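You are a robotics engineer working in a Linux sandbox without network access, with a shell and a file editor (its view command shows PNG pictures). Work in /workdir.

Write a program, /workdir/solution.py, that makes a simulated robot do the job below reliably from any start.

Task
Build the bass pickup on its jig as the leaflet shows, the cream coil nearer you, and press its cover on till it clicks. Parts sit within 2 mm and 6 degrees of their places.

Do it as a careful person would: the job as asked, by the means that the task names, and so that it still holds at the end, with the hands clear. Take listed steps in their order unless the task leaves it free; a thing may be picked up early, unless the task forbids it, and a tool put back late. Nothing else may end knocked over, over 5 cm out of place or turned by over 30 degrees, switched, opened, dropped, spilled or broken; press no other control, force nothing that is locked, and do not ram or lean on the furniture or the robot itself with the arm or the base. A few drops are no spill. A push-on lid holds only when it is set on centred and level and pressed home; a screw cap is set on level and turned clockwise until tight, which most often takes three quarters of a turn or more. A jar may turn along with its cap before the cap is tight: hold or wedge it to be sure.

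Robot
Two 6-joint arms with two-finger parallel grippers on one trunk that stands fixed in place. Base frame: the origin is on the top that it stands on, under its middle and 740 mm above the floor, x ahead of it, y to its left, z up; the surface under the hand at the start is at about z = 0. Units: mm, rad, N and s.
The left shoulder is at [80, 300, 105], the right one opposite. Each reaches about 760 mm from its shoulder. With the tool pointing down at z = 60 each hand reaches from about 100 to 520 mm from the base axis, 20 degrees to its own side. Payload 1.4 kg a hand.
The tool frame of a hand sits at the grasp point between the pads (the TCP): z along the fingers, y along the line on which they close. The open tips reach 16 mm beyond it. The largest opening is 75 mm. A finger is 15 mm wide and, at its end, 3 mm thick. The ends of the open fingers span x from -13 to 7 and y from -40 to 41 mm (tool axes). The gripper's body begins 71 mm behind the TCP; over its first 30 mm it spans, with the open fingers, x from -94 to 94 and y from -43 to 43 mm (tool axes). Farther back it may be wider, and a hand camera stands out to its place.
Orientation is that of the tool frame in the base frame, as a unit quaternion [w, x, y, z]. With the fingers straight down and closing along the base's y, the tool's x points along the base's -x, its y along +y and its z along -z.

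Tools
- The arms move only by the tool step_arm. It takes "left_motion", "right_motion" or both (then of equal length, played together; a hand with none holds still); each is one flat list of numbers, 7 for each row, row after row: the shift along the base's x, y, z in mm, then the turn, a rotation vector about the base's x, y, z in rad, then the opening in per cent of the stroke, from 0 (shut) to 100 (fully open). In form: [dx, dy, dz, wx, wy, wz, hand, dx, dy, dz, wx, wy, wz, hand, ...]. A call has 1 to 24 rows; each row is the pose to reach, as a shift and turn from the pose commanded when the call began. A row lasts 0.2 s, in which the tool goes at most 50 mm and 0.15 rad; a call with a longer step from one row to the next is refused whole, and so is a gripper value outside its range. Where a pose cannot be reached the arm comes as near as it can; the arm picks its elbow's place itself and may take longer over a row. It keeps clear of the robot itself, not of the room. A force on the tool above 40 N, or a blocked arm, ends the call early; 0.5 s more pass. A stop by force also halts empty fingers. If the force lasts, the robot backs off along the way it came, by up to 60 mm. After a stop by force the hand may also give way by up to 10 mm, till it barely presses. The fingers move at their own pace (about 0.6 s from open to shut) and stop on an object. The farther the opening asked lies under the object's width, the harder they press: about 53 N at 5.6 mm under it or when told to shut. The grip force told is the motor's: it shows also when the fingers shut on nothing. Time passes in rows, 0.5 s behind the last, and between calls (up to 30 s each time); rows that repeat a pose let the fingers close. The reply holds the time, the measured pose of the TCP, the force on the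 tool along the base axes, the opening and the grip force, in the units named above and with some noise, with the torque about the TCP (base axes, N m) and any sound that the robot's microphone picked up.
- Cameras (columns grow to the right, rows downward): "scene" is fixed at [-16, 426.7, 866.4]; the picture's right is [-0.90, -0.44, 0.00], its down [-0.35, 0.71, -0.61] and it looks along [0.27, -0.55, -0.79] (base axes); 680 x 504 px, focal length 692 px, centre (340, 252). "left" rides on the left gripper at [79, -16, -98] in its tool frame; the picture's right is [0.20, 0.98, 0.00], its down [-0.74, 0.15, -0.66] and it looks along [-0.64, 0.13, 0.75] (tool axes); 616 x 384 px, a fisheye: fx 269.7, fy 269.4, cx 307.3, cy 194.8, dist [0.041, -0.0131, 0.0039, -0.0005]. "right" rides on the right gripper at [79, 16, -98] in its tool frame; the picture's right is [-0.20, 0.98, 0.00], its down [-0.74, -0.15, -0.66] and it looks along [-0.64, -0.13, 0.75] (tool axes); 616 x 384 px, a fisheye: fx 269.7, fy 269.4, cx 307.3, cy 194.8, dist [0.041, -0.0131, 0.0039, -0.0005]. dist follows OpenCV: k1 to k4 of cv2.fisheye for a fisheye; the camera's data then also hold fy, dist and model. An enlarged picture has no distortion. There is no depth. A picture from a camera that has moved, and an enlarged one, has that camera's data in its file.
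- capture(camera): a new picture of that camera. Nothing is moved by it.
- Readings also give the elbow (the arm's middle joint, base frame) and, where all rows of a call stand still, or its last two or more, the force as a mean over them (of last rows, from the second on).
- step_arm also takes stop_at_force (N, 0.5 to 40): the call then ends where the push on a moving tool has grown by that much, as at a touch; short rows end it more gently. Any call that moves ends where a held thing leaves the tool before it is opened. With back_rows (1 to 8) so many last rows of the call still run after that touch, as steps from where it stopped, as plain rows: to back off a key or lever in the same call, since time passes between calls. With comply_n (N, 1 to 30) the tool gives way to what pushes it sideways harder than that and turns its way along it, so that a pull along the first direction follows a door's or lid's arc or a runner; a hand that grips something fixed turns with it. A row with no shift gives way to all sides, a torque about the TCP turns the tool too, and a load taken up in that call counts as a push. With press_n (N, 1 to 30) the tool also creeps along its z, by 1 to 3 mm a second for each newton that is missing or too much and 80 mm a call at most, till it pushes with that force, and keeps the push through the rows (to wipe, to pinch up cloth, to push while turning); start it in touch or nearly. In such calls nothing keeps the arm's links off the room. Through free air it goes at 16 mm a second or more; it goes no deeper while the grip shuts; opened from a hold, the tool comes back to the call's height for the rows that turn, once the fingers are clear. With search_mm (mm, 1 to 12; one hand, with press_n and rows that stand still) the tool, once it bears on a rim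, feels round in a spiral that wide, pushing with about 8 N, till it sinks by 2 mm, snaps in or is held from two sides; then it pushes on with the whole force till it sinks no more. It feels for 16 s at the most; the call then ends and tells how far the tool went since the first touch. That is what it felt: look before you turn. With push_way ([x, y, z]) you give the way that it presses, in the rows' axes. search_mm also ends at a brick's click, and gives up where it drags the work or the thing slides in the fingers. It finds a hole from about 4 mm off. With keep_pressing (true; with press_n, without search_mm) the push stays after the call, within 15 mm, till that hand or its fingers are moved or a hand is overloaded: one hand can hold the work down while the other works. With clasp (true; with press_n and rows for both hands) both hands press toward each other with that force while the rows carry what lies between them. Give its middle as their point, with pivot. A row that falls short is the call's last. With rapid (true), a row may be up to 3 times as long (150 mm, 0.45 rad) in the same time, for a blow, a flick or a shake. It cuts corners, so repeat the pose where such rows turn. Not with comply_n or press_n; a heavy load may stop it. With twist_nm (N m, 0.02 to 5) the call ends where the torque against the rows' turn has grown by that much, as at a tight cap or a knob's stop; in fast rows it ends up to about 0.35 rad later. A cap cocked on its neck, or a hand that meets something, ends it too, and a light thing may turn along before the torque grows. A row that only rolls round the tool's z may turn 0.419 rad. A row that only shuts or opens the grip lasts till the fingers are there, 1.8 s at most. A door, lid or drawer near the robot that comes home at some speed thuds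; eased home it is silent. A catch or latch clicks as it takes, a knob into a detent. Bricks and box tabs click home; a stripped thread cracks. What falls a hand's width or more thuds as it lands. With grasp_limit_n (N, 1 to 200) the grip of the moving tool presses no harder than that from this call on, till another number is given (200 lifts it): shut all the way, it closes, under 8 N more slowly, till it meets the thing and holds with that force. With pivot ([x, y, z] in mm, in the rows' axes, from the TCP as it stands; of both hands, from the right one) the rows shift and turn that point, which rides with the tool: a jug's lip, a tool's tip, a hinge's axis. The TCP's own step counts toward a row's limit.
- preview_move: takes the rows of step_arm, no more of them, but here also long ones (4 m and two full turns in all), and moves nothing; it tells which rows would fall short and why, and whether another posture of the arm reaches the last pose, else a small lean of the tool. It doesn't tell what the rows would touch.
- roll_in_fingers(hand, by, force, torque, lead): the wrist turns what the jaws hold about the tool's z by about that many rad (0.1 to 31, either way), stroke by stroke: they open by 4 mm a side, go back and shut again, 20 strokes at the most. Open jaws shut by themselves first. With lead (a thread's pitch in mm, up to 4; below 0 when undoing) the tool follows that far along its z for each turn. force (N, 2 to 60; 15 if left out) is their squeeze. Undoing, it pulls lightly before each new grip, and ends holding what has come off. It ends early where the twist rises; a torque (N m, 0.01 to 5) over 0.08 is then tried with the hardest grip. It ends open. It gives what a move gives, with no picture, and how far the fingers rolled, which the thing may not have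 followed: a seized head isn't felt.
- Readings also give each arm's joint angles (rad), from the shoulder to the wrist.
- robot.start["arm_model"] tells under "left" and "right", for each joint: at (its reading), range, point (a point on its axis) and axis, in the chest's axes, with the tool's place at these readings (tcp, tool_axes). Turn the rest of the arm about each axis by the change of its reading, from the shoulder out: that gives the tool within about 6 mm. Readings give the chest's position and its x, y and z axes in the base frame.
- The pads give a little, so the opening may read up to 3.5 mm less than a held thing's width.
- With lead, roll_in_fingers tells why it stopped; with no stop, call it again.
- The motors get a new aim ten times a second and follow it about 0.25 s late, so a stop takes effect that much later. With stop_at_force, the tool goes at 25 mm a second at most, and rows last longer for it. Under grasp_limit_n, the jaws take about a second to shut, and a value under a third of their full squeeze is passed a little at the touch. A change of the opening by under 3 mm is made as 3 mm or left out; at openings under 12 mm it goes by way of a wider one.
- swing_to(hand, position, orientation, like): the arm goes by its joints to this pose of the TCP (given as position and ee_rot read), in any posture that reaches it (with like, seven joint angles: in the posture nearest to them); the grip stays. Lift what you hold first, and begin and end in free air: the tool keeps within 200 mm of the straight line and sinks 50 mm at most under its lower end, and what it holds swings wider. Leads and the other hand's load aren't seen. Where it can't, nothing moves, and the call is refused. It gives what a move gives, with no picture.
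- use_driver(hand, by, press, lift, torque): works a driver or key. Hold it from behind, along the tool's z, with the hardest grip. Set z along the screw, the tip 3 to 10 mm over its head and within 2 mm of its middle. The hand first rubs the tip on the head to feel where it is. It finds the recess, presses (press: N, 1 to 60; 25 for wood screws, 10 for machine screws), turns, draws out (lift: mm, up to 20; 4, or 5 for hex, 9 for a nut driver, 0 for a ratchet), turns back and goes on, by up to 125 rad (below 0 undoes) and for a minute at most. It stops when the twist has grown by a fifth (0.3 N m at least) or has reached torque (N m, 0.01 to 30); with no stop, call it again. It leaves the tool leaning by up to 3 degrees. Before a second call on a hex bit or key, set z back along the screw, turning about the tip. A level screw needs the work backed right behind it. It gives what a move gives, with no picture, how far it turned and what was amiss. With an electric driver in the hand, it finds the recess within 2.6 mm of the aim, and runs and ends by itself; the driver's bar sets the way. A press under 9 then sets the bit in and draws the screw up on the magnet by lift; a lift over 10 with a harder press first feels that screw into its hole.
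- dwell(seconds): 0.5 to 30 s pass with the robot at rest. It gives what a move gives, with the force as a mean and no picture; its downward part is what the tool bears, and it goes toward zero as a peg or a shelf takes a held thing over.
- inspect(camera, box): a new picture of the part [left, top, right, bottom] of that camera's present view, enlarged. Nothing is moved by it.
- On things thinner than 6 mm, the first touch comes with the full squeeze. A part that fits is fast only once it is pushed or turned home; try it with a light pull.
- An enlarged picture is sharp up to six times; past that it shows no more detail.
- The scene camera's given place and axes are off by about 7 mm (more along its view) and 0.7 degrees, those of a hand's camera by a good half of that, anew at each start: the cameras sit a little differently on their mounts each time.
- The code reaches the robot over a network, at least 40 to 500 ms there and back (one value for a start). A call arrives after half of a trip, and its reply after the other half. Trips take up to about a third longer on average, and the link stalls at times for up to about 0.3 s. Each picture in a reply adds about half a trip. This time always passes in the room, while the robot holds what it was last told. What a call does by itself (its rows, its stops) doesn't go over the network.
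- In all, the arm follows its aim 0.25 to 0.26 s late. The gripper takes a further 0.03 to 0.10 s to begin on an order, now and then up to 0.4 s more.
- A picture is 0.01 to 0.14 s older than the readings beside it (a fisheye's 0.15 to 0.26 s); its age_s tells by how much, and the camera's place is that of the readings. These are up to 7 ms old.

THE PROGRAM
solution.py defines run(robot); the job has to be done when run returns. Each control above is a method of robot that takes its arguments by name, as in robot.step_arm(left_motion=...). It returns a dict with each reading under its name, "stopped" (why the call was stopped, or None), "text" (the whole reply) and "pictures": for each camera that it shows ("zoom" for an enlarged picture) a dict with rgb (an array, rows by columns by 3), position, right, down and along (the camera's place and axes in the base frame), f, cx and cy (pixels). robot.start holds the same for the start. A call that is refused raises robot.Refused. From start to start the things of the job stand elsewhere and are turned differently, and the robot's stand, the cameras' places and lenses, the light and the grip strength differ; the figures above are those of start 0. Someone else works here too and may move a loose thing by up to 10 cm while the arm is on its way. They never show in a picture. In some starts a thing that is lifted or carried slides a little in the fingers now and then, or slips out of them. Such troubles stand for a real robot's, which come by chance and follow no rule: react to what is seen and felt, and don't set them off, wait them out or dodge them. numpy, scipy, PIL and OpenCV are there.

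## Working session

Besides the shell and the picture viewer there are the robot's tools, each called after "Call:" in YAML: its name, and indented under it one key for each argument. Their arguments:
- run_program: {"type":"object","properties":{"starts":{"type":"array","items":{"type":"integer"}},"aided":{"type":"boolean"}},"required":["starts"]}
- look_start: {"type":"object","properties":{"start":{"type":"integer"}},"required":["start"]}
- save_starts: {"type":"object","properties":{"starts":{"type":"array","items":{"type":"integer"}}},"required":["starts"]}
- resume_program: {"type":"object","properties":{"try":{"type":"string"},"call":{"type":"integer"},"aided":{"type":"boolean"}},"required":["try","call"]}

Start 0 reads:
t: 0.0
left_position: [398.5, 297.6, 136.1]
left_ee_rot: [0.001, -0.002, 1.0, -0.002]
left_wrist_force: [-0.4, 0.2, -0.2]
left_torque: [-0.01, 0.02, 0.01]
left_opening: 75.0
left_grip_force: 0.0
left_joint angles: [0.003, 0.438, 0.0, 1.246, 1.456, 1.567, 0.007]
left_elbow: [192.0, 299.0, 344.0]
right_position: [398.2, -297.9, 130.8]
right_ee_rot: [0.0, 0.003, 1.0, 0.003]
right_wrist_force: [-0.5, -1.0, -0.2]
right_torque: [0.01, 0.03, -0.01]
right_opening: 75.0
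right_grip_force: 0.0
right_joint angles: [0.003, 0.435, 0.0, 1.271, 1.436, 1.566, 0.009]
right_elbow: [191.0, -299.0, 345.1]
chest position: [-0.1, 0.1, 105.1]
chest axes: [[1.0, 0.0, 0.0], [0.0, 1.0, 0.0], [0.0, 0.0, 1.0]]
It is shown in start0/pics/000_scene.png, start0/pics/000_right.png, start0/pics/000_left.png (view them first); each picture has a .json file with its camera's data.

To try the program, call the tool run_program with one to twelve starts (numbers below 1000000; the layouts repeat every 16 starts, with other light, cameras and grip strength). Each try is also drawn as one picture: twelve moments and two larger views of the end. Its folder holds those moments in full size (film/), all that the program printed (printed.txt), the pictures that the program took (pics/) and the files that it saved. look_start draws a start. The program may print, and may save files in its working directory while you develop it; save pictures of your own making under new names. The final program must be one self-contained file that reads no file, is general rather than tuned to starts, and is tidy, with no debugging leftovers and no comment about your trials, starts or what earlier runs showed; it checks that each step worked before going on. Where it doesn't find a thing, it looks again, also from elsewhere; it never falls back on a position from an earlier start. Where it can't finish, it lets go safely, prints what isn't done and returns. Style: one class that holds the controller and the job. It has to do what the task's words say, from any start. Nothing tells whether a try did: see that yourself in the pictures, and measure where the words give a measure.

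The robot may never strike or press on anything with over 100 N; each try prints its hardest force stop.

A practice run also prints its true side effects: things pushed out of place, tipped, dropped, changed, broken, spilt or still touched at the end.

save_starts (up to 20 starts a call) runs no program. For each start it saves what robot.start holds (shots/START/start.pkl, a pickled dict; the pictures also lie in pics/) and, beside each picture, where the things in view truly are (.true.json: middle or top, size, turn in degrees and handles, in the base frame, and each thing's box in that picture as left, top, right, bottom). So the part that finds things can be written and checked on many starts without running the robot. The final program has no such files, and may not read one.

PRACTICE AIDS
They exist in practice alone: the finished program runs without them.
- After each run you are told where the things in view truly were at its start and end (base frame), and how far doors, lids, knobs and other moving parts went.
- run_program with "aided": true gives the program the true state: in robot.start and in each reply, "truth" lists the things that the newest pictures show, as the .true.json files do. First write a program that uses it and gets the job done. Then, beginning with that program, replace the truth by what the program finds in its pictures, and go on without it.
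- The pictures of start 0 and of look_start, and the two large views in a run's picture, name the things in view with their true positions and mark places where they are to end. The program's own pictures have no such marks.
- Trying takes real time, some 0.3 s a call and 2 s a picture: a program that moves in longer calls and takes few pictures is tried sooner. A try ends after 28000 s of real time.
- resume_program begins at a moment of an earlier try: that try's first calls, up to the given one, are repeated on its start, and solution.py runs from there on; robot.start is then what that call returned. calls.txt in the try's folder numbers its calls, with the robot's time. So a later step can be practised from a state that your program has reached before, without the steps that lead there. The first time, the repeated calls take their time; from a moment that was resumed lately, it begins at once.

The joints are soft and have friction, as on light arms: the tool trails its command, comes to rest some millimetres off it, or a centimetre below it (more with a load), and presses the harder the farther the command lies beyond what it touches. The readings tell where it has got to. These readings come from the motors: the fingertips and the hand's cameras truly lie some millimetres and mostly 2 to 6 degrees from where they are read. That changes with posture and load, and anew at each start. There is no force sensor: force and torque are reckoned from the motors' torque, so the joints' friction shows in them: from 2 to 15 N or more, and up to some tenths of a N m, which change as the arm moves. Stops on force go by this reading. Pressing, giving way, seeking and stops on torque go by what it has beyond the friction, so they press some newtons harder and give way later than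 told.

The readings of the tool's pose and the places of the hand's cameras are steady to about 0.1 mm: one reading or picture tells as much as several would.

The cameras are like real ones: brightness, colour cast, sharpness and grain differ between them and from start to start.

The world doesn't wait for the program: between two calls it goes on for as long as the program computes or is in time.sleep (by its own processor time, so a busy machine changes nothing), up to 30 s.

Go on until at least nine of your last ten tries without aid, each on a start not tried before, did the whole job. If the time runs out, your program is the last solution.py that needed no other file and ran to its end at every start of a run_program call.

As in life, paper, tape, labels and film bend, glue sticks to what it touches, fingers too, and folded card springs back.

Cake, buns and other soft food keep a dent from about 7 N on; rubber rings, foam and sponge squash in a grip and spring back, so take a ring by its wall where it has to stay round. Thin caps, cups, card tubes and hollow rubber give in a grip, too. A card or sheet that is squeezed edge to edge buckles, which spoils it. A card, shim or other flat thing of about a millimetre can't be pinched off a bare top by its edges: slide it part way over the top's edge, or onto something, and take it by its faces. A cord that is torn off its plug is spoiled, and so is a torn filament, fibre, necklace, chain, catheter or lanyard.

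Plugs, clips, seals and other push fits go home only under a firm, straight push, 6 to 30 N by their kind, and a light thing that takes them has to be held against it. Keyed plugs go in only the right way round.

```bash
cd /workdir; ls -laR . | head -50; cat start0/pics/*.json; nproc; free -g; python3 -c "import cv2, scipy, numpy; print(cv2.__version__, scipy.__version__, numpy.__version__)"
```

```text
.:
total 16
drwxr-xr-x  4 agent agent 4096 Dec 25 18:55 .
drwxr-xr-x 22 root  root  4096 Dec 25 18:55 ..
drwxr-xr-x  2 agent agent 4096 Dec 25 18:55 pics
drwxr-xr-x  3 agent agent 4096 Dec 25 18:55 start0

./pics:
total 8
drwxr-xr-x 2 agent agent 4096 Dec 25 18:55 .
drwxr-xr-x 4 agent agent 4096 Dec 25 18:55 ..

./start0:
total 12
drwxr-xr-x 3 agent agent 4096 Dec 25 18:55 .
drwxr-xr-x 4 agent agent 4096 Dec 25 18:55 ..
drwxr-xr-x 2 agent agent 4096 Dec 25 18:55 pics

./start0/pics:
total 1264
drwxr-xr-x 2 agent agent   4096 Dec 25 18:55 .
drwxr-xr-x 3 agent agent   4096 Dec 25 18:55 ..
-rw-r--r-- 1 agent agent    271 Jan  1  1970 000_left.json
-rw-r--r-- 1 agent agent 341658 Jan  1  1970 000_left.png
-rw-r--r-- 1 agent agent    273 Jan  1  1970 000_right.json
-rw-r--r-- 1 agent agent 337549 Jan  1  1970 000_right.png
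-rw-r--r-- 1 agent agent    195 Jan  1  1970 000_scene.json
-rw-r--r-- 1 agent agent 585827 Jan  1  1970 000_scene.png
{"position": [319.6, 281.7, 234.0], "right": [-0.2046, 0.9788, -0.003], "down": [0.7365, 0.1559, 0.6583], "along": [0.6448, 0.1325, -0.7528], "f": 269.7, "cx": 307.3, "cy": 194.8, "fy": 269.4, "dist": [0.041, -0.0131, 0.0039, -0.0005], "model": "fisheye", "age_s": 0.159}{"position": [318.9, -281.3, 227.9], "right": [0.2103, 0.9776, 0.0066], "down": [0.7362, -0.1628, 0.6569], "along": [0.6433, -0.1333, -0.7539], "f": 269.7, "cx": 307.3, "cy": 194.8, "fy": 269.4, "dist": [0.041, -0.0131, 0.0039, -0.0005], "model": "fisheye", "age_s": 0.174}{"position": [-16.0, 426.7, 866.4], "right": [-0.8965, -0.4431, 0.0], "down": [-0.3495, 0.7072, -0.6146], "along": [0.2723, -0.551, -0.7888], "f": 692.4, "cx": 340.0, "cy": 252.0, "age_s": 0.043}2
               total        used        free      shared  buff/cache   available
Mem:               3           0           3           0           0           3
Swap:              0           0           0
4.12.0 1.16.1 2.3.5
```

View /workdir/start0/pics/000_scene.png

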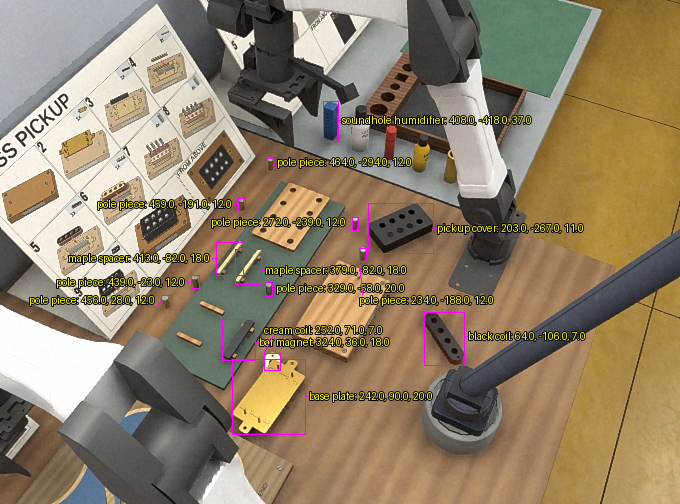

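View /workdir/start0/pics/000_right.png

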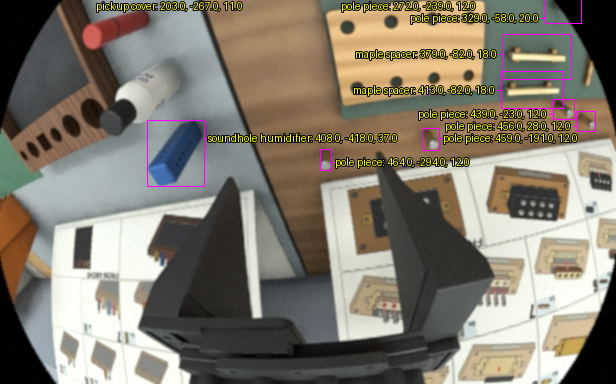

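View /workdir/start0/pics/000_left.png

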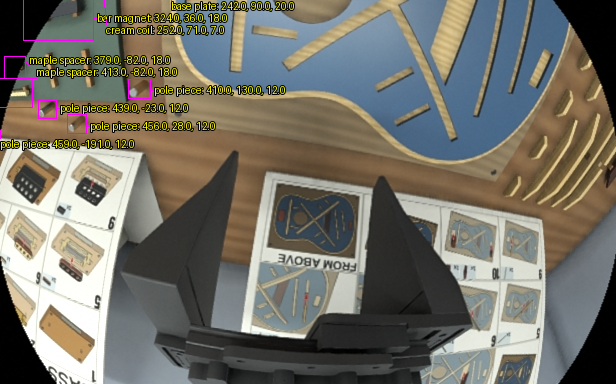

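Call:
save_starts:
  starts: [0,1,2,3,4,5,6,7,8,9,10,11,12,13,14,15]

```text
shots/0: start.pkl, pics/000_scene.true.json, pics/000_right.true.json, pics/000_left.true.json
shots/1: start.pkl, pics/000_scene.true.json, pics/000_right.true.json, pics/000_left.true.json
shots/2: start.pkl, pics/000_scene.true.json, pics/000_right.true.json, pics/000_left.true.json
shots/3: start.pkl, pics/000_scene.true.json, pics/000_right.true.json, pics/000_left.true.json
shots/4: start.pkl, pics/000_scene.true.json, pics/000_right.true.json, pics/000_left.true.json
shots/5: start.pkl, pics/000_scene.true.json, pics/000_right.true.json, pics/000_left.true.json
shots/6: start.pkl, pics/000_scene.true.json, pics/000_right.true.json, pics/000_left.true.json
shots/7: start.pkl, pics/000_scene.true.json, pics/000_right.true.json, pics/000_left.true.json
shots/8: start.pkl, pics/000_scene.true.json, pics/000_right.true.json, pics/000_left.true.json
shots/9: start.pkl, pics/000_scene.true.json, pics/000_right.true.json, pics/000_left.true.json
shots/10: start.pkl, pics/000_scene.true.json, pics/000_right.true.json, pics/000_left.true.json
shots/11: start.pkl, pics/000_scene.true.json, pics/000_right.true.json, pics/000_left.true.json
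shots/12: start.pkl, pics/000_scene.true.json, pics/000_right.true.json, pics/000_left.true.json
shots/13: start.pkl, pics/000_scene.true.json, pics/000_right.true.json, pics/000_left.true.json
shots/14: start.pkl, pics/000_scene.true.json, pics/000_right.true.json, pics/000_left.true.json
shots/15: start.pkl, pics/000_scene.true.json, pics/000_right.true.json, pics/000_left.true.json
```

Call:
look_start:
  start: 1

```text
t: 0.0
left_position: [399.7, 297.3, 109.8]
left_ee_rot: [0.004, -0.002, 1.0, -0.003]
left_wrist_force: [-0.9, -0.1, 0.7]
left_torque: [0.02, 0.0, -0.02]
left_opening: 75.0
left_grip_force: 0.1
left_joint angles: [0.005, 0.428, 0.0, 1.363, 1.342, 1.566, 0.009]
left_elbow: [190.0, 299.1, 344.8]
right_position: [399.2, -297.5, 131.2]
right_ee_rot: [0.003, 0.003, 1.0, 0.003]
right_wrist_force: [-0.3, -0.2, -0.4]
right_torque: [0.0, -0.02, -0.01]
right_opening: 75.0
right_grip_force: 0.0
right_joint angles: [0.003, 0.435, 0.0, 1.269, 1.433, 1.566, 0.009]
right_elbow: [191.1, -299.0, 345.0]
chest position: [0.2, -0.2, 105.0]
chest axes: [[1.0, 0.0, 0.0], [0.0, 1.0, 0.0], [0.0, 0.0, 1.0]]
pictures: runs/002_start1/pics/000_scene.png, runs/002_start1/pics/000_right.png, runs/002_start1/pics/000_left.png
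```

```bash
cd /workdir; cat shots/0/pics/000_scene.true.json; echo; python3 -c "
import pickle
s=pickle.load(open('shots/0/start.pkl','rb'))
for k,v in s.items():
    if k=='pictures':
        for c,p in v.items(): print(c,{a:(b if a!='rgb' else b.shape) for a,b in p.items()})
    else: print(k,':',v)
"
```

```text
{"time_s": 0.0, "things": [{"name": "base plate", "centre": [242.0, 90.0, 20.0], "size": [124.0, 54.0, 14.0], "yaw": 85.0, "tilt": 0, "foot_top_z": [13.0, 27.0], "box": [232, 359, 305, 434]}, {"name": "bar magnet", "centre": [324.0, 36.0, 18.0], "size": [68.0, 12.0, 6.0], "yaw": -90.0, "tilt": 0, "foot_top_z": [15.0, 21.0], "box": [222, 319, 255, 360]}, {"name": "maple spacer", "centre": [413.0, -82.0, 18.0], "size": [68.0, 5.0, 6.0], "yaw": -90.0, "tilt": 0, "foot_top_z": [15.0, 21.0], "box": [216, 242, 243, 275]}, {"name": "maple spacer", "centre": [379.0, -82.0, 18.0], "size": [68.0, 5.0, 6.0], "yaw": -90.0, "tilt": 0, "foot_top_z": [15.0, 21.0], "box": [235, 249, 261, 284]}, {"name": "cream coil", "centre": [252.0, 71.0, 7.0], "size": [88.0, 22.0, 13.0], "yaw": -64.0, "tilt": 0, "foot_top_z": [0.0, 13.0], "box": [264, 353, 280, 370]}, {"name": "black coil", "centre": [64.0, -106.0, 7.0], "size": [88.0, 22.0, 13.0], "yaw": -37.0, "tilt": 0, "foot_top_z": [0.0, 13.0], "box": [424, 312, 464, 365]}, {"name": "pole piece", "centre": [272.0, -239.0, 12.0], "size": [10.0, 10.0, 24.0], "yaw": -26.0, "tilt": 0, "foot_top_z": [0.0, 24.0], "box": [352, 217, 358, 230]}, {"name": "pole piece", "centre": [439.0, -23.0, 12.0], "size": [10.0, 10.0, 24.0], "yaw": -8.0, "tilt": 0, "foot_top_z": [0.0, 24.0], "box": [191, 275, 199, 288]}, {"name": "pole piece", "centre": [329.0, -58.0, 20.0], "size": [10.0, 10.0, 24.0], "yaw": 172.0, "tilt": 0, "foot_top_z": [8.0, 32.0], "box":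 [265, 282, 272, 296]}, {"name": "pole piece", "centre": [459.0, -191.0, 12.0], "size": [10.0, 10.0, 24.0], "yaw": 145.0, "tilt": 0, "foot_top_z": [0.0, 24.0], "box": [238, 198, 245, 211]}, {"name": "pole piece", "centre": [464.0, -294.0, 12.0], "size": [10.0, 10.0, 24.0], "yaw": -3.0, "tilt": 0, "foot_top_z": [0.0, 24.0], "box": [267, 158, 273, 171]}, {"name": "pole piece", "centre": [410.0, 130.0, 12.0], "size": [10.0, 10.0, 24.0], "yaw": -104.0, "tilt": 0, "foot_top_z": [0.0, 24.0]}, {"name": "pole piece", "centre": [456.0, 28.0, 12.0], "size": [10.0, 10.0, 24.0], "yaw": -163.0, "tilt": 0, "foot_top_z": [0.0, 24.0], "box": [161, 295, 171, 309]}, {"name": "pole piece", "centre": [234.0, -188.0, 12.0], "size": [10.0, 10.0, 24.0], "yaw": 55.0, "tilt": 0, "foot_top_z": [0.0, 24.0], "box": [359, 248, 366, 261]}, {"name": "pickup cover", "centre": [203.0, -267.0, 11.0], "size": [96.0, 52.0, 22.0], "yaw": 57.0, "tilt": 0, "foot_top_z": [0.0, 22.0], "box": [368, 203, 433, 253]}, {"name": "soundhole humidifier", "centre": [408.0, -418.0, 37.0], "size": [21.0, 21.0, 74.0], "yaw": -90.0, "tilt": 0, "foot_top_z": [0.0, 74.0], "box": [323, 101, 338, 141]}]}
stopped : None
text : t: 0.0
left_position: [398.5, 297.6, 136.1]
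left_ee_rot: [0.001, -0.002, 1.0, -0.002]
left_wrist_force: [-0.4, 0.2, -0.2]
left_torque: [-0.01, 0.02, 0.01]
left_opening: 75.0
left_grip_force: 0.0
left_joint angles: [0.003, 0.438, 0.0, 1.246, 1.456, 1.567, 0.007]
left_elbow: [192.0, 299.0, 344.0]
right_position: [398.2, -297.9, 130.8]
right_ee_rot: [0.0, 0.003, 1.0, 0.003]
right_wrist_force: [-0.5, -1.0, -0.2]
right_torque: [0.01, 0.03, -0.01]
right_opening: 75.0
right_grip_force: 0.0
right_joint angles: [0.003, 0.435, 0.0, 1.271, 1.436, 1.566, 0.009]
right_elbow: [191.0, -299.0, 345.1]
chest position: [-0.1, 0.1, 105.1]
chest axes: [[1.0, 0.0, 0.0], [0.0, 1.0, 0.0], [0.0, 0.0, 1.0]]
t : 0.0
left_position : [398.5, 297.6, 136.1]
left_ee_rot : [0.001, -0.002, 1.0, -0.002]
left_wrist_force : [-0.4, 0.2, -0.2]
left_torque : [-0.01, 0.02, 0.01]
left_opening : 75.0
left_grip_force : 0.0
left_joint angles : [0.003, 0.438, 0.0, 1.246, 1.456, 1.567, 0.007]
left_elbow : [192.0, 299.0, 344.0]
right_position : [398.2, -297.9, 130.8]
right_ee_rot : [0.0, 0.003, 1.0, 0.003]
right_wrist_force : [-0.5, -1.0, -0.2]
right_torque : [0.01, 0.03, -0.01]
right_opening : 75.0
right_grip_force : 0.0
right_joint angles : [0.003, 0.435, 0.0, 1.271, 1.436, 1.566, 0.009]
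right_elbow : [191.0, -299.0, 345.1]
chest position : [-0.1, 0.1, 105.1]
chest axes : [[1.0, 0.0, 0.0], [0.0, 1.0, 0.0], [0.0, 0.0, 1.0]]
scene {'position': array([-16. , 426.7, 866.4]), 'right': array([-0.8965, -0.4431,  0.    ]), 'down': array([-0.3495,  0.7072, -0.6146]), 'along': array([ 0.2723, -0.551 , -0.7888]), 'f': 692.4, 'cx': 340.0, 'cy': 252.0, 'age_s': 0.043, 'rgb': (504, 680, 3)}
right {'position': array([ 318.9, -281.3,  227.9]), 'right': array([0.2103, 0.9776, 0.0066]), 'down': array([ 0.7362, -0.1628,  0.6569]), 'along': array([ 0.6433, -0.1333, -0.7539]), 'f': 269.7, 'cx': 307.3, 'cy': 194.8, 'fy': 269.4, 'dist': array([ 0.041 , -0.0131,  0.0039, -0.0005]), 'model': 'fisheye', 'age_s': 0.174, 'rgb': (384, 616, 3)}
left {'position': array([319.6, 281.7, 234. ]), 'right': array([-0.2046,  0.9788, -0.003 ]), 'down': array([0.7365, 0.1559, 0.6583]), 'along': array([ 0.6448,  0.1325, -0.7528]), 'f': 269.7, 'cx': 307.3, 'cy': 194.8, 'fy': 269.4, 'dist': array([ 0.041 , -0.0131,  0.0039, -0.0005]), 'model': 'fisheye', 'age_s': 0.159, 'rgb': (384, 616, 3)}
arm_model : {'left': {'at': [0.00401, 0.43738, 0.0, 1.24582, 1.4563, 1.56661, 0.00785], 'range': [[-2.58309, 3.01942], [-1.53589, 2.05949], [0.0, 0.0], [0.03491, 3.05433], [-1.53589, 1.53589], [0.03491, 3.10669], [-2.05949, 2.05949]], 'point': [[60.0, 300.0, -40.9], [80.0, 299.9, 0.0], [80.0, 299.9, 0.0], [191.8, 299.4, 239.2], [442.0, 298.4, 271.4], [481.6, 298.3, 197.5], [442.2, 298.3, 162.1]], 'axis': [[0.0, 0.0, -1.0], [0.004, 1.0, 0.0], [0.0, 0.0, 0.0], [0.004, 1.0, 0.0], [0.004, 1.0, 0.0], [1.0, -0.004, 0.0022], [-0.0022, 0.0042, 1.0]], 'slides': [False, False, False, False, False, False, False], 'tcp': [398.5, 297.6, 31.0], 'tool_axes': [[-1.0, -0.0038, -0.0022], [-0.0038, 1.0, -0.0042], [0.0022, -0.0042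, -1.0]]}, 'right': {'at': [0.00367, 0.43406, 0.0, 1.2706, 1.43606, 1.56626, 0.00908], 'range': [[-2.58309, 3.01942], [-1.53589, 2.05949], [0.0, 0.0], [0.03491, 3.05433], [-1.53589, 1.53589], [0.03491, 3.10669], [-2.05949, 2.05949]], 'point': [[60.0, -300.0, -40.9], [80.0, -299.9, 0.0], [80.0, -299.9, 0.0], [191.0, -299.5, 239.5], [441.9, -298.6, 266.3], [481.4, -298.5, 192.3], [441.9, -298.4, 157.0]], 'axis': [[0.0, 0.0, 1.0], [-0.0036, 1.0, 0.0], [0.0, 0.0, 0.0], [-0.0036, 1.0, 0.0], [-0.0036, 1.0, 0.0], [-1.0, -0.0036, -0.0008], [0.0008, 0.0045, -1.0]], 'slides': [False, False, False, False, False, False, False], 'tcp': [398.1, -297.6, 26.0], 'tool_axes': [[-1.0, 0.0054, -0.0008], [0.0054, 1.0, 0.0045], [0.0008, 0.0045, -1.0]]}}
```

View /workdir/runs/002_start1/pics/000_scene.png

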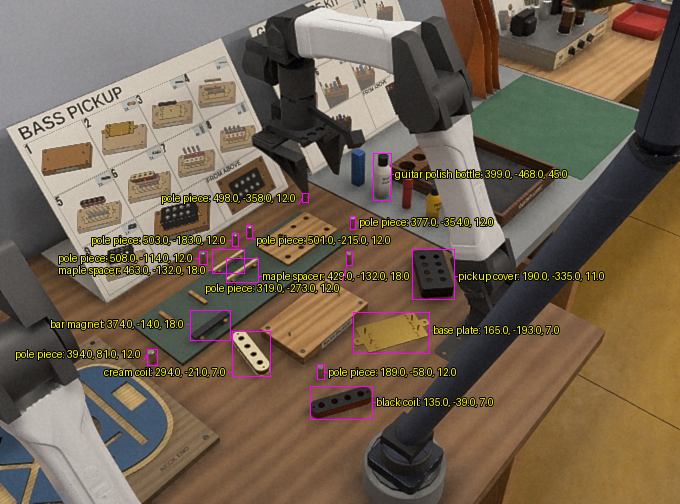

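```bash
cd /workdir; python3 -c "
import json,pickle
for s in range(16):
    d={}
    for c in ['scene','left','right']:
        for t in json.load(open(f'shots/{s}/pics/000_{c}.true.json'))['things']:
            d[(t['name'],tuple(t['centre']))]=t
    st=pickle.load(open(f'shots/{s}/start.pkl','rb'))
    p=st['pictures']['scene']
    print('== start',s,'cam',p['position'],p['along'],p['f'],p['rgb'].shape,'L',st['left_position'],'R',st['right_position'])
    poles=[]
    for k,t in d.items():
        if t['name']=='pole piece': poles.append(str([int(x) for x in t['centre']])+('T%d'%t['tilt'] if t['tilt'] else '')+('' if 'box' in t else '?')); continue
        print('  ',t['name'],[int(x) for x in t['centre']],t['yaw'],t['tilt'],t['foot_top_z'],{a:b for a,b in t.items() if a not in ('name','centre','size','yaw','tilt','foot_top_z','box')} or '', end=';')
    print('\n   poles',len(poles),' '.join(poles))
"
python3 -c "
import pickle,cv2,numpy as np
ims=[pickle.load(open(f'/workdir/shots/{s}/start.pkl','rb'))['pictures']['scene']['rgb'] for s in range(16)]
import os
os.makedirs('/workdir/v',exist_ok=True)
for k in range(4):
    a=[cv2.resize(i,(884,655),interpolation=cv2.INTER_CUBIC) for i in ims[4*k:4*k+4]]
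    cv2.imwrite(f'/workdir/v/all{k}.png',np.vstack([np.hstack(a[:2]),np.hstack(a[2:])])[:,:,::-1])
"
```

```text
== start 0 cam [-16.  426.7 866.4] [ 0.2723 -0.551  -0.7888] 692.4 (504, 680, 3) L [398.5, 297.6, 136.1] R [398.2, -297.9, 130.8]
   base plate [242, 90, 20] 85.0 0 [13.0, 27.0] ;   bar magnet [324, 36, 18] -90.0 0 [15.0, 21.0] ;   maple spacer [413, -82, 18] -90.0 0 [15.0, 21.0] ;   maple spacer [379, -82, 18] -90.0 0 [15.0, 21.0] ;   cream coil [252, 71, 7] -64.0 0 [0.0, 13.0] ;   black coil [64, -106, 7] -37.0 0 [0.0, 13.0] ;   pickup cover [203, -267, 11] 57.0 0 [0.0, 22.0] ;   soundhole humidifier [408, -418, 37] -90.0 0 [0.0, 74.0] ;
   poles 8 [272, -239, 12] [439, -23, 12] [329, -58, 20] [459, -191, 12] [464, -294, 12] [410, 130, 12]? [456, 28, 12] [234, -188, 12]?
== start 1 cam [-257.7  415.3  772.9] [ 0.495  -0.5836 -0.6437] 692.4 (504, 680, 3) L [399.7, 297.3, 109.8] R [399.2, -297.5, 131.2]
   base plate [165, -193, 7] 61.0 0 [0.0, 14.0] ;   bar magnet [374, -14, 18] -90.0 0 [15.0, 21.0] ;   maple spacer [463, -132, 18] -90.0 0 [15.0, 21.0] ;   maple spacer [429, -132, 18] -90.0 0 [15.0, 21.0] ;   cream coil [294, -21, 7] -15.0 0 [0.0, 13.0] ;   black coil [135, -39, 7] 60.0 0 [0.0, 13.0] ;   pickup cover [190, -335, 11] -44.0 0 [0.0, 22.0] ;   guitar polish bottle [399, -468, 45] -90.0 0 [0.0, 90.0] ;
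   poles 8 [498, -358, 12] [394, 81, 12]? [508, -114, 12] [501, -215, 12]? [503, -183, 12] [377, -354, 12] [189, -58, 12]? [319, -273, 12]
== start 2 cam [103.2 450.3 874.6] [ 0.1766 -0.5495 -0.8166] 692.4 (504, 680, 3) L [399.8, 296.9, 110.7] R [398.9, -297.3, 130.7]
   base plate [230, 98, 20] -152.0 1 [12.0, 28.0] ;   bar magnet [374, -14, 18] -90.0 0 [15.0, 21.0] ;   maple spacer [463, -132, 18] -90.0 0 [15.0, 21.0] ;   maple spacer [429, -132, 18] -90.0 0 [15.0, 21.0] ;   cream coil [292, 53, 7] 142.0 0 [0.0, 13.0] ;   black coil [194, 106, 7] -62.0 0 [0.0, 13.0] ;   pickup cover [287, -298, 11] 15.0 0 [0.0, 22.0] ;   guitar polish bottle [399, -468, 45] -90.0 0 [0.0, 90.0] ;
   poles 8 [344, -104, 12] [437, -356, 12] [373, -256, 20] [275, -239, 12] [207, -254, 12]? [145, -241, 12]? [491, 7, 12] [190, -95, 12]?
== start 3 cam [-186.3  394.4  780.7] [ 0.5031 -0.491  -0.7112] 692.4 (504, 680, 3) L [398.3, 297.2, 134.9] R [399.4, -297.5, 130.9]
   base plate [201, 64, 7] 77.0 0 [0.0, 14.0] ;   bar magnet [417, 2, 18] -89.0 0 [15.0, 21.0] ;   maple spacer [509, -114, 18] -89.0 0 [15.0, 21.0] ;   maple spacer [475, -115, 18] -89.0 0 [15.0, 21.0] ;   cream coil [144, -149, 7] -144.0 0 [0.0, 13.0] ;   black coil [319, 81, 7] -89.0 0 [0.0, 13.0] ;   pickup cover [323, -239, 11] 75.0 0 [0.0, 22.0] ;   guitar polish bottle [399, -418, 45] -90.0 0 [0.0, 90.0] ;
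   poles 8 [294, -183, 5]T90 [426, -354, 12] [421, -250, 20] [215, -23, 12]? [412, -143, 20] [224, -181, 12] [338, -313, 12] [181, -320, 12]?
== start 4 cam [-106.3  106.6 1281.2] [ 0.3595 -0.0896 -0.9288] 692.4 (504, 680, 3) L [398.8, 297.1, 133.4] R [399.1, -297.4, 130.9]
   base plate [439, 87, 19] -74.0 10 [0.0, 38.0] ;   bar magnet [374, 36, 18] -90.0 0 [15.0, 21.0] ;   maple spacer [463, -82, 18] -90.0 0 [15.0, 21.0] ;   maple spacer [429, -82, 18] -90.0 0 [15.0, 21.0] ;   cream coil [310, 70, 7] -64.0 0 [0.0, 13.0] ;   black coil [148, -152, 7] 155.0 0 [0.0, 13.0] ;   pickup cover [208, -270, 11] -83.0 0 [0.0, 22.0] ;   guitar polish bottle [399, -418, 45] -90.0 0 [0.0, 90.0] ;
   poles 8 [419, -321, 12] [492, -205, 12]? [227, -165, 12] [519, -84, 12] [238, 115, 12]? [246, -194, 12] [262, -239, 12] [280, -285, 12]
== start 5 cam [ 39.8 418.6 827.3] [ 0.2579 -0.5572 -0.7893] 681.0 (504, 680, 3) L [398.5, 297.2, 131.8] R [398.5, -297.6, 130.9]
   base plate [482, 85, 21] -111.0 2 [11.0, 30.0] ;   bar magnet [392, 0, 18] -86.0 0 [15.0, 21.0] ;   maple spacer [489, -110, 18] -86.0 0 [15.0, 21.0] ;   maple spacer [455, -113, 18] -86.0 0 [15.0, 21.0] ;   cream coil [261, 51, 7] -99.0 0 [0.0, 13.0] ;   black coil [153, 68, 7] 38.0 0 [0.0, 13.0] ;   pickup cover [187, -326, 11] -133.0 0 [0.0, 22.0] ;   guitar polish bottle [399, -468, 45] -90.0 0 [0.0, 90.0] ;
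   poles 8 [278, -279, 12] [197, -41, 12]? [282, -331, 12] [297, -21, 12] [240, -236, 12] [135, -14, 12]? [406, -125, 20] [362, -372, 12]
== start 6 cam [-139.   489.5  711. ] [ 0.4361 -0.6599 -0.6118] 692.4 (504, 680, 3) L [399.9, 296.5, 109.5] R [397.6, -297.9, 131.3]
   base plate [439, -14, 22] -90.0 0 [15.0, 29.0] ;   bar magnet [374, -14, 18] -90.0 0 [15.0, 21.0] ;   maple spacer [463, -132, 18] -90.0 0 [15.0, 21.0] ;   maple spacer [429, -132, 18] -90.0 0 [15.0, 21.0] ;   cream coil [190, -182, 7] 120.0 0 [0.0, 13.0] ;   black coil [311, 37, 7] -91.0 0 [0.0, 13.0] ;   pickup cover [67, -108, 11] -36.0 0 [0.0, 22.0] ;   guitar polish bottle [399, -468, 45] -90.0 0 [0.0, 90.0] ;
   poles 8 [274, -281, 12] [445, -384, 12] [407, -371, 12] [326, -232, 12] [254, 47, 12]? [209, -92, 12]? [517, -159, 12] [175, -311, 12]?
== start 7 cam [ 11.6 472.9 858.8] [ 0.2312 -0.5979 -0.7675] 692.4 (504, 680, 3) L [398.1, 297.2, 131.4] R [399.8, -297.4, 130.5]
   base plate [440, -13, 22] -89.0 0 [15.0, 29.0] ;   bar magnet [375, -15, 18] -89.0 0 [15.0, 21.0] ;   maple spacer [466, -131, 18] -89.0 0 [15.0, 21.0] ;   maple spacer [432, -132, 18] -89.0 0 [15.0, 21.0] ;   cream coil [82, -88, 7] 18.0 0 [0.0, 13.0] ;   black coil [160, 59, 7] -107.0 0 [0.0, 13.0] ;   pickup cover [212, -297, 11] -118.0 0 [0.0, 22.0] ;   guitar polish bottle [399, -468, 45] -90.0 0 [0.0, 90.0] ;
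   poles 8 [322, -262, 12] [161, -62, 12]? [369, -249, 20] [189, -99, 12]? [446, -337, 5]T90 [451, -363, 12] [369, -130, 20] [385, -159, 20]
== start 8 cam [-182.2  408.8  825.3] [ 0.4438 -0.5231 -0.7276] 692.4 (504, 680, 3) L [398.2, 297.4, 134.8] R [396.9, -297.8, 131.8]
   base plate [150, 15, 7] -56.0 0 [0.0, 14.0] ;   bar magnet [374, -14, 18] -90.0 0 [15.0, 21.0] ;   maple spacer [463, -132, 18] -90.0 0 [15.0, 21.0] ;   maple spacer [429, -132, 18] -90.0 0 [15.0, 21.0] ;   cream coil [241, 28, 7] -33.0 0 [0.0, 13.0] ;   black coil [175, -79, 7] 29.0 0 [0.0, 13.0] ;   pickup cover [187, -340, 11] 174.0 0 [0.0, 22.0] ;   guitar polish bottle [399, -468, 45] -90.0 0 [0.0, 90.0] ;
   poles 8 [175, -140, 12]? [502, -302, 12] [246, -267, 12] [495, -80, 12] [325, -245, 12] [482, 73, 12] [489, -21, 12] [134, -207, 12]?
== start 9 cam [-128.   490.3  780.9] [ 0.4195 -0.6028 -0.6787] 692.4 (504, 680, 3) L [398.2, 297.3, 137.3] R [398.4, -297.3, 131.2]
   base plate [177, 62, 20] 163.0 0 [13.0, 27.0] ;   bar magnet [374, 36, 18] -90.0 0 [15.0, 21.0] ;   maple spacer [463, -82, 18] -90.0 0 [15.0, 21.0] ;   maple spacer [429, -82, 18] -90.0 0 [15.0, 21.0] ;   cream coil [277, 77, 7] -121.0 0 [0.0, 13.0] ;   black coil [161, 38, 7] -106.0 0 [0.0, 13.0] ;   pickup cover [125, -120, 11] -140.0 0 [0.0, 22.0] ;   guitar polish bottle [399, -418, 45] -90.0 0 [0.0, 90.0] ;
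   poles 8 [493, -265, 5]T90 [206, -229, 12]? [335, -22, 12] [248, -232, 12] [215, -68, 12]? [364, -308, 12] [301, -187, 12] [506, 68, 12]
== start 10 cam [-131.3  426.8  826. ] [ 0.3931 -0.5659 -0.7247] 692.4 (504, 680, 3) L [397.0, 297.3, 132.9] R [399.3, -297.1, 130.9]
   base plate [133, 7, 14] -15.0 9 [-1.0, 30.0] ;   bar magnet [374, -14, 18] -90.0 0 [15.0, 21.0] ;   maple spacer [463, -132, 18] -90.0 0 [15.0, 21.0] ;   maple spacer [429, -132, 18] -90.0 0 [15.0, 21.0] ;   cream coil [126, -151, 7] -7.0 0 [0.0, 13.0] ;   black coil [142, -39, 7] -167.0 0 [0.0, 13.0] ;   pickup cover [247, -351, 11] -162.0 0 [0.0, 22.0] ;   guitar polish bottle [399, -468, 45] -90.0 0 [0.0, 90.0] ;
   poles 8 [368, -261, 20] [320, -138, 12] [509, -300, 12] [502, -204, 12] [391, -70, 20] [321, -235, 12] [374, -107, 20] [162, -192, 12]?
== start 11 cam [-154.1  508.4  654.4] [ 0.5297 -0.656  -0.5377] 660.9 (504, 680, 3) L [396.8, 297.0, 132.6] R [399.1, -296.9, 131.0]
   base plate [461, -58, 15] -88.0 18 [0.0, 30.0] ;   bar magnet [353, -62, 18] -88.0 0 [15.0, 21.0] ;   maple spacer [446, -177, 18] -88.0 0 [15.0, 21.0] ;   maple spacer [412, -178, 18] -88.0 0 [15.0, 21.0] ;   cream coil [75, -114, 7] 149.0 0 [0.0, 13.0] ;   black coil [163, -236, 7] 135.0 0 [0.0, 13.0] ;   pickup cover [343, -424, 11] -172.0 0 [0.0, 22.0] ;   pickup parts board [400, -178, 8] -88.0 0 [0.0, 15.0] ;
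   poles 8 [366, -339, 20] [187, -169, 12]? [419, -433, 12] [505, -245, 12] [462, -236, 20] [266, -77, 12] [502, -361, 12] [248, -312, 12]
== start 12 cam [  35.    73.6 1019.6] [ 0.244  -0.1868 -0.9516] 619.0 (504, 680, 3) L [399.3, 297.4, 123.4] R [397.8, -297.3, 131.0]
   base plate [454, -231, 11] -89.0 9 [0.0, 22.0] ;   bar magnet [324, 36, 18] -90.0 0 [15.0, 21.0] ;   maple spacer [413, -82, 18] -90.0 0 [15.0, 21.0] ;   maple spacer [379, -82, 18] -90.0 0 [15.0, 21.0] ;   cream coil [114, 109, 7] -96.0 0 [0.0, 13.0] ;   black coil [98, -85, 7] -46.0 0 [0.0, 13.0] ;   pickup cover [352, -347, 11] -178.0 0 [0.0, 22.0] ;   soundhole humidifier [408, -418, 37] -90.0 0 [0.0, 74.0] ;
   poles 8 [288, 89, 5]T90? [310, -211, 20] [387, 32, 20] [166, -261, 12]? [468, 17, 12] [151, -185, 12]? [226, 66, 12]? [272, -286, 12]
== start 13 cam [-38.7 494.6 738.2] [ 0.3812 -0.634  -0.6728] 692.4 (504, 680, 3) L [398.9, 297.4, 131.9] R [399.3, -297.6, 131.0]
   base plate [266, 16, 16] -104.0 11 [-1.0, 32.0] ;   bar magnet [374, -14, 18] -90.0 0 [15.0, 21.0] ;   maple spacer [463, -132, 18] -90.0 0 [15.0, 21.0] ;   maple spacer [429, -132, 18] -90.0 0 [15.0, 21.0] ;   cream coil [298, 34, 7] -82.0 0 [0.0, 13.0] ;   black coil [151, -34, 7] -161.0 0 [0.0, 13.0] ;   pickup cover [174, -227, 11] 149.0 0 [0.0, 22.0] ;   guitar polish bottle [399, -468, 45] -90.0 0 [0.0, 90.0] ;
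   poles 8 [460, -80, 20] [366, -250, 20] [345, -71, 12] [521, -99, 12] [169, -152, 12]? [399, -371, 12] [508, 30, 12] [524, -58, 12]
== start 14 cam [-122.   357.7  876.6] [ 0.369  -0.4906 -0.7894] 692.4 (504, 680, 3) L [398.8, 297.5, 128.7] R [398.8, -297.6, 130.8]
   base plate [180, 73, 14] 179.0 7 [-1.0, 29.0] ;   bar magnet [297, 18, 18] -90.0 0 [15.0, 21.0] ;   maple spacer [387, -100, 18] -90.0 0 [15.0, 21.0] ;   maple spacer [353, -100, 18] -90.0 0 [15.0, 21.0] ;   cream coil [239, 21, 7] -87.0 0 [0.0, 13.0] ;   black coil [86, -60, 7] -170.0 0 [0.0, 13.0] ;   pickup cover [223, -325, 11] -99.0 0 [0.0, 22.0] ;   soundhole humidifier [408, -468, 37] -90.0 0 [0.0, 74.0] ;
   poles 8 [161, -11, 12]? [226, -244, 12] [301, -103, 20] [127, -113, 12]? [402, -278, 20] [157, -269, 12]? [376, 25, 20] [467, -139, 12]
== start 15 cam [ -6.2 450.4 888.5] [ 0.1824 -0.6303 -0.7546] 692.4 (504, 680, 3) L [398.5, 297.6, 131.8] R [398.9, -297.7, 131.1]
   base plate [185, 16, 7] -179.0 0 [0.0, 14.0] ;   bar magnet [274, -14, 18] -90.0 0 [15.0, 21.0] ;   maple spacer [363, -132, 18] -90.0 0 [15.0, 21.0] ;   maple spacer [329, -132, 18] -90.0 0 [15.0, 21.0] ;   cream coil [416, -259, 7] -88.0 0 [0.0, 13.0] ;   black coil [8, -88, 7] 27.0 0 [0.0, 13.0] ;   pickup cover [202, -297, 11] -94.0 0 [0.0, 22.0] ;   leaflet [541, 423, 133] -90.0 0 [0.0, 265.0] ;
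   poles 8 [351, -354, 12] [-19, -149, 12]? [338, -78, 20] [110, -238, 12]? [424, -78, 12] [16, -149, 12]? [257, -248, 20] [309, -167, 20]
```

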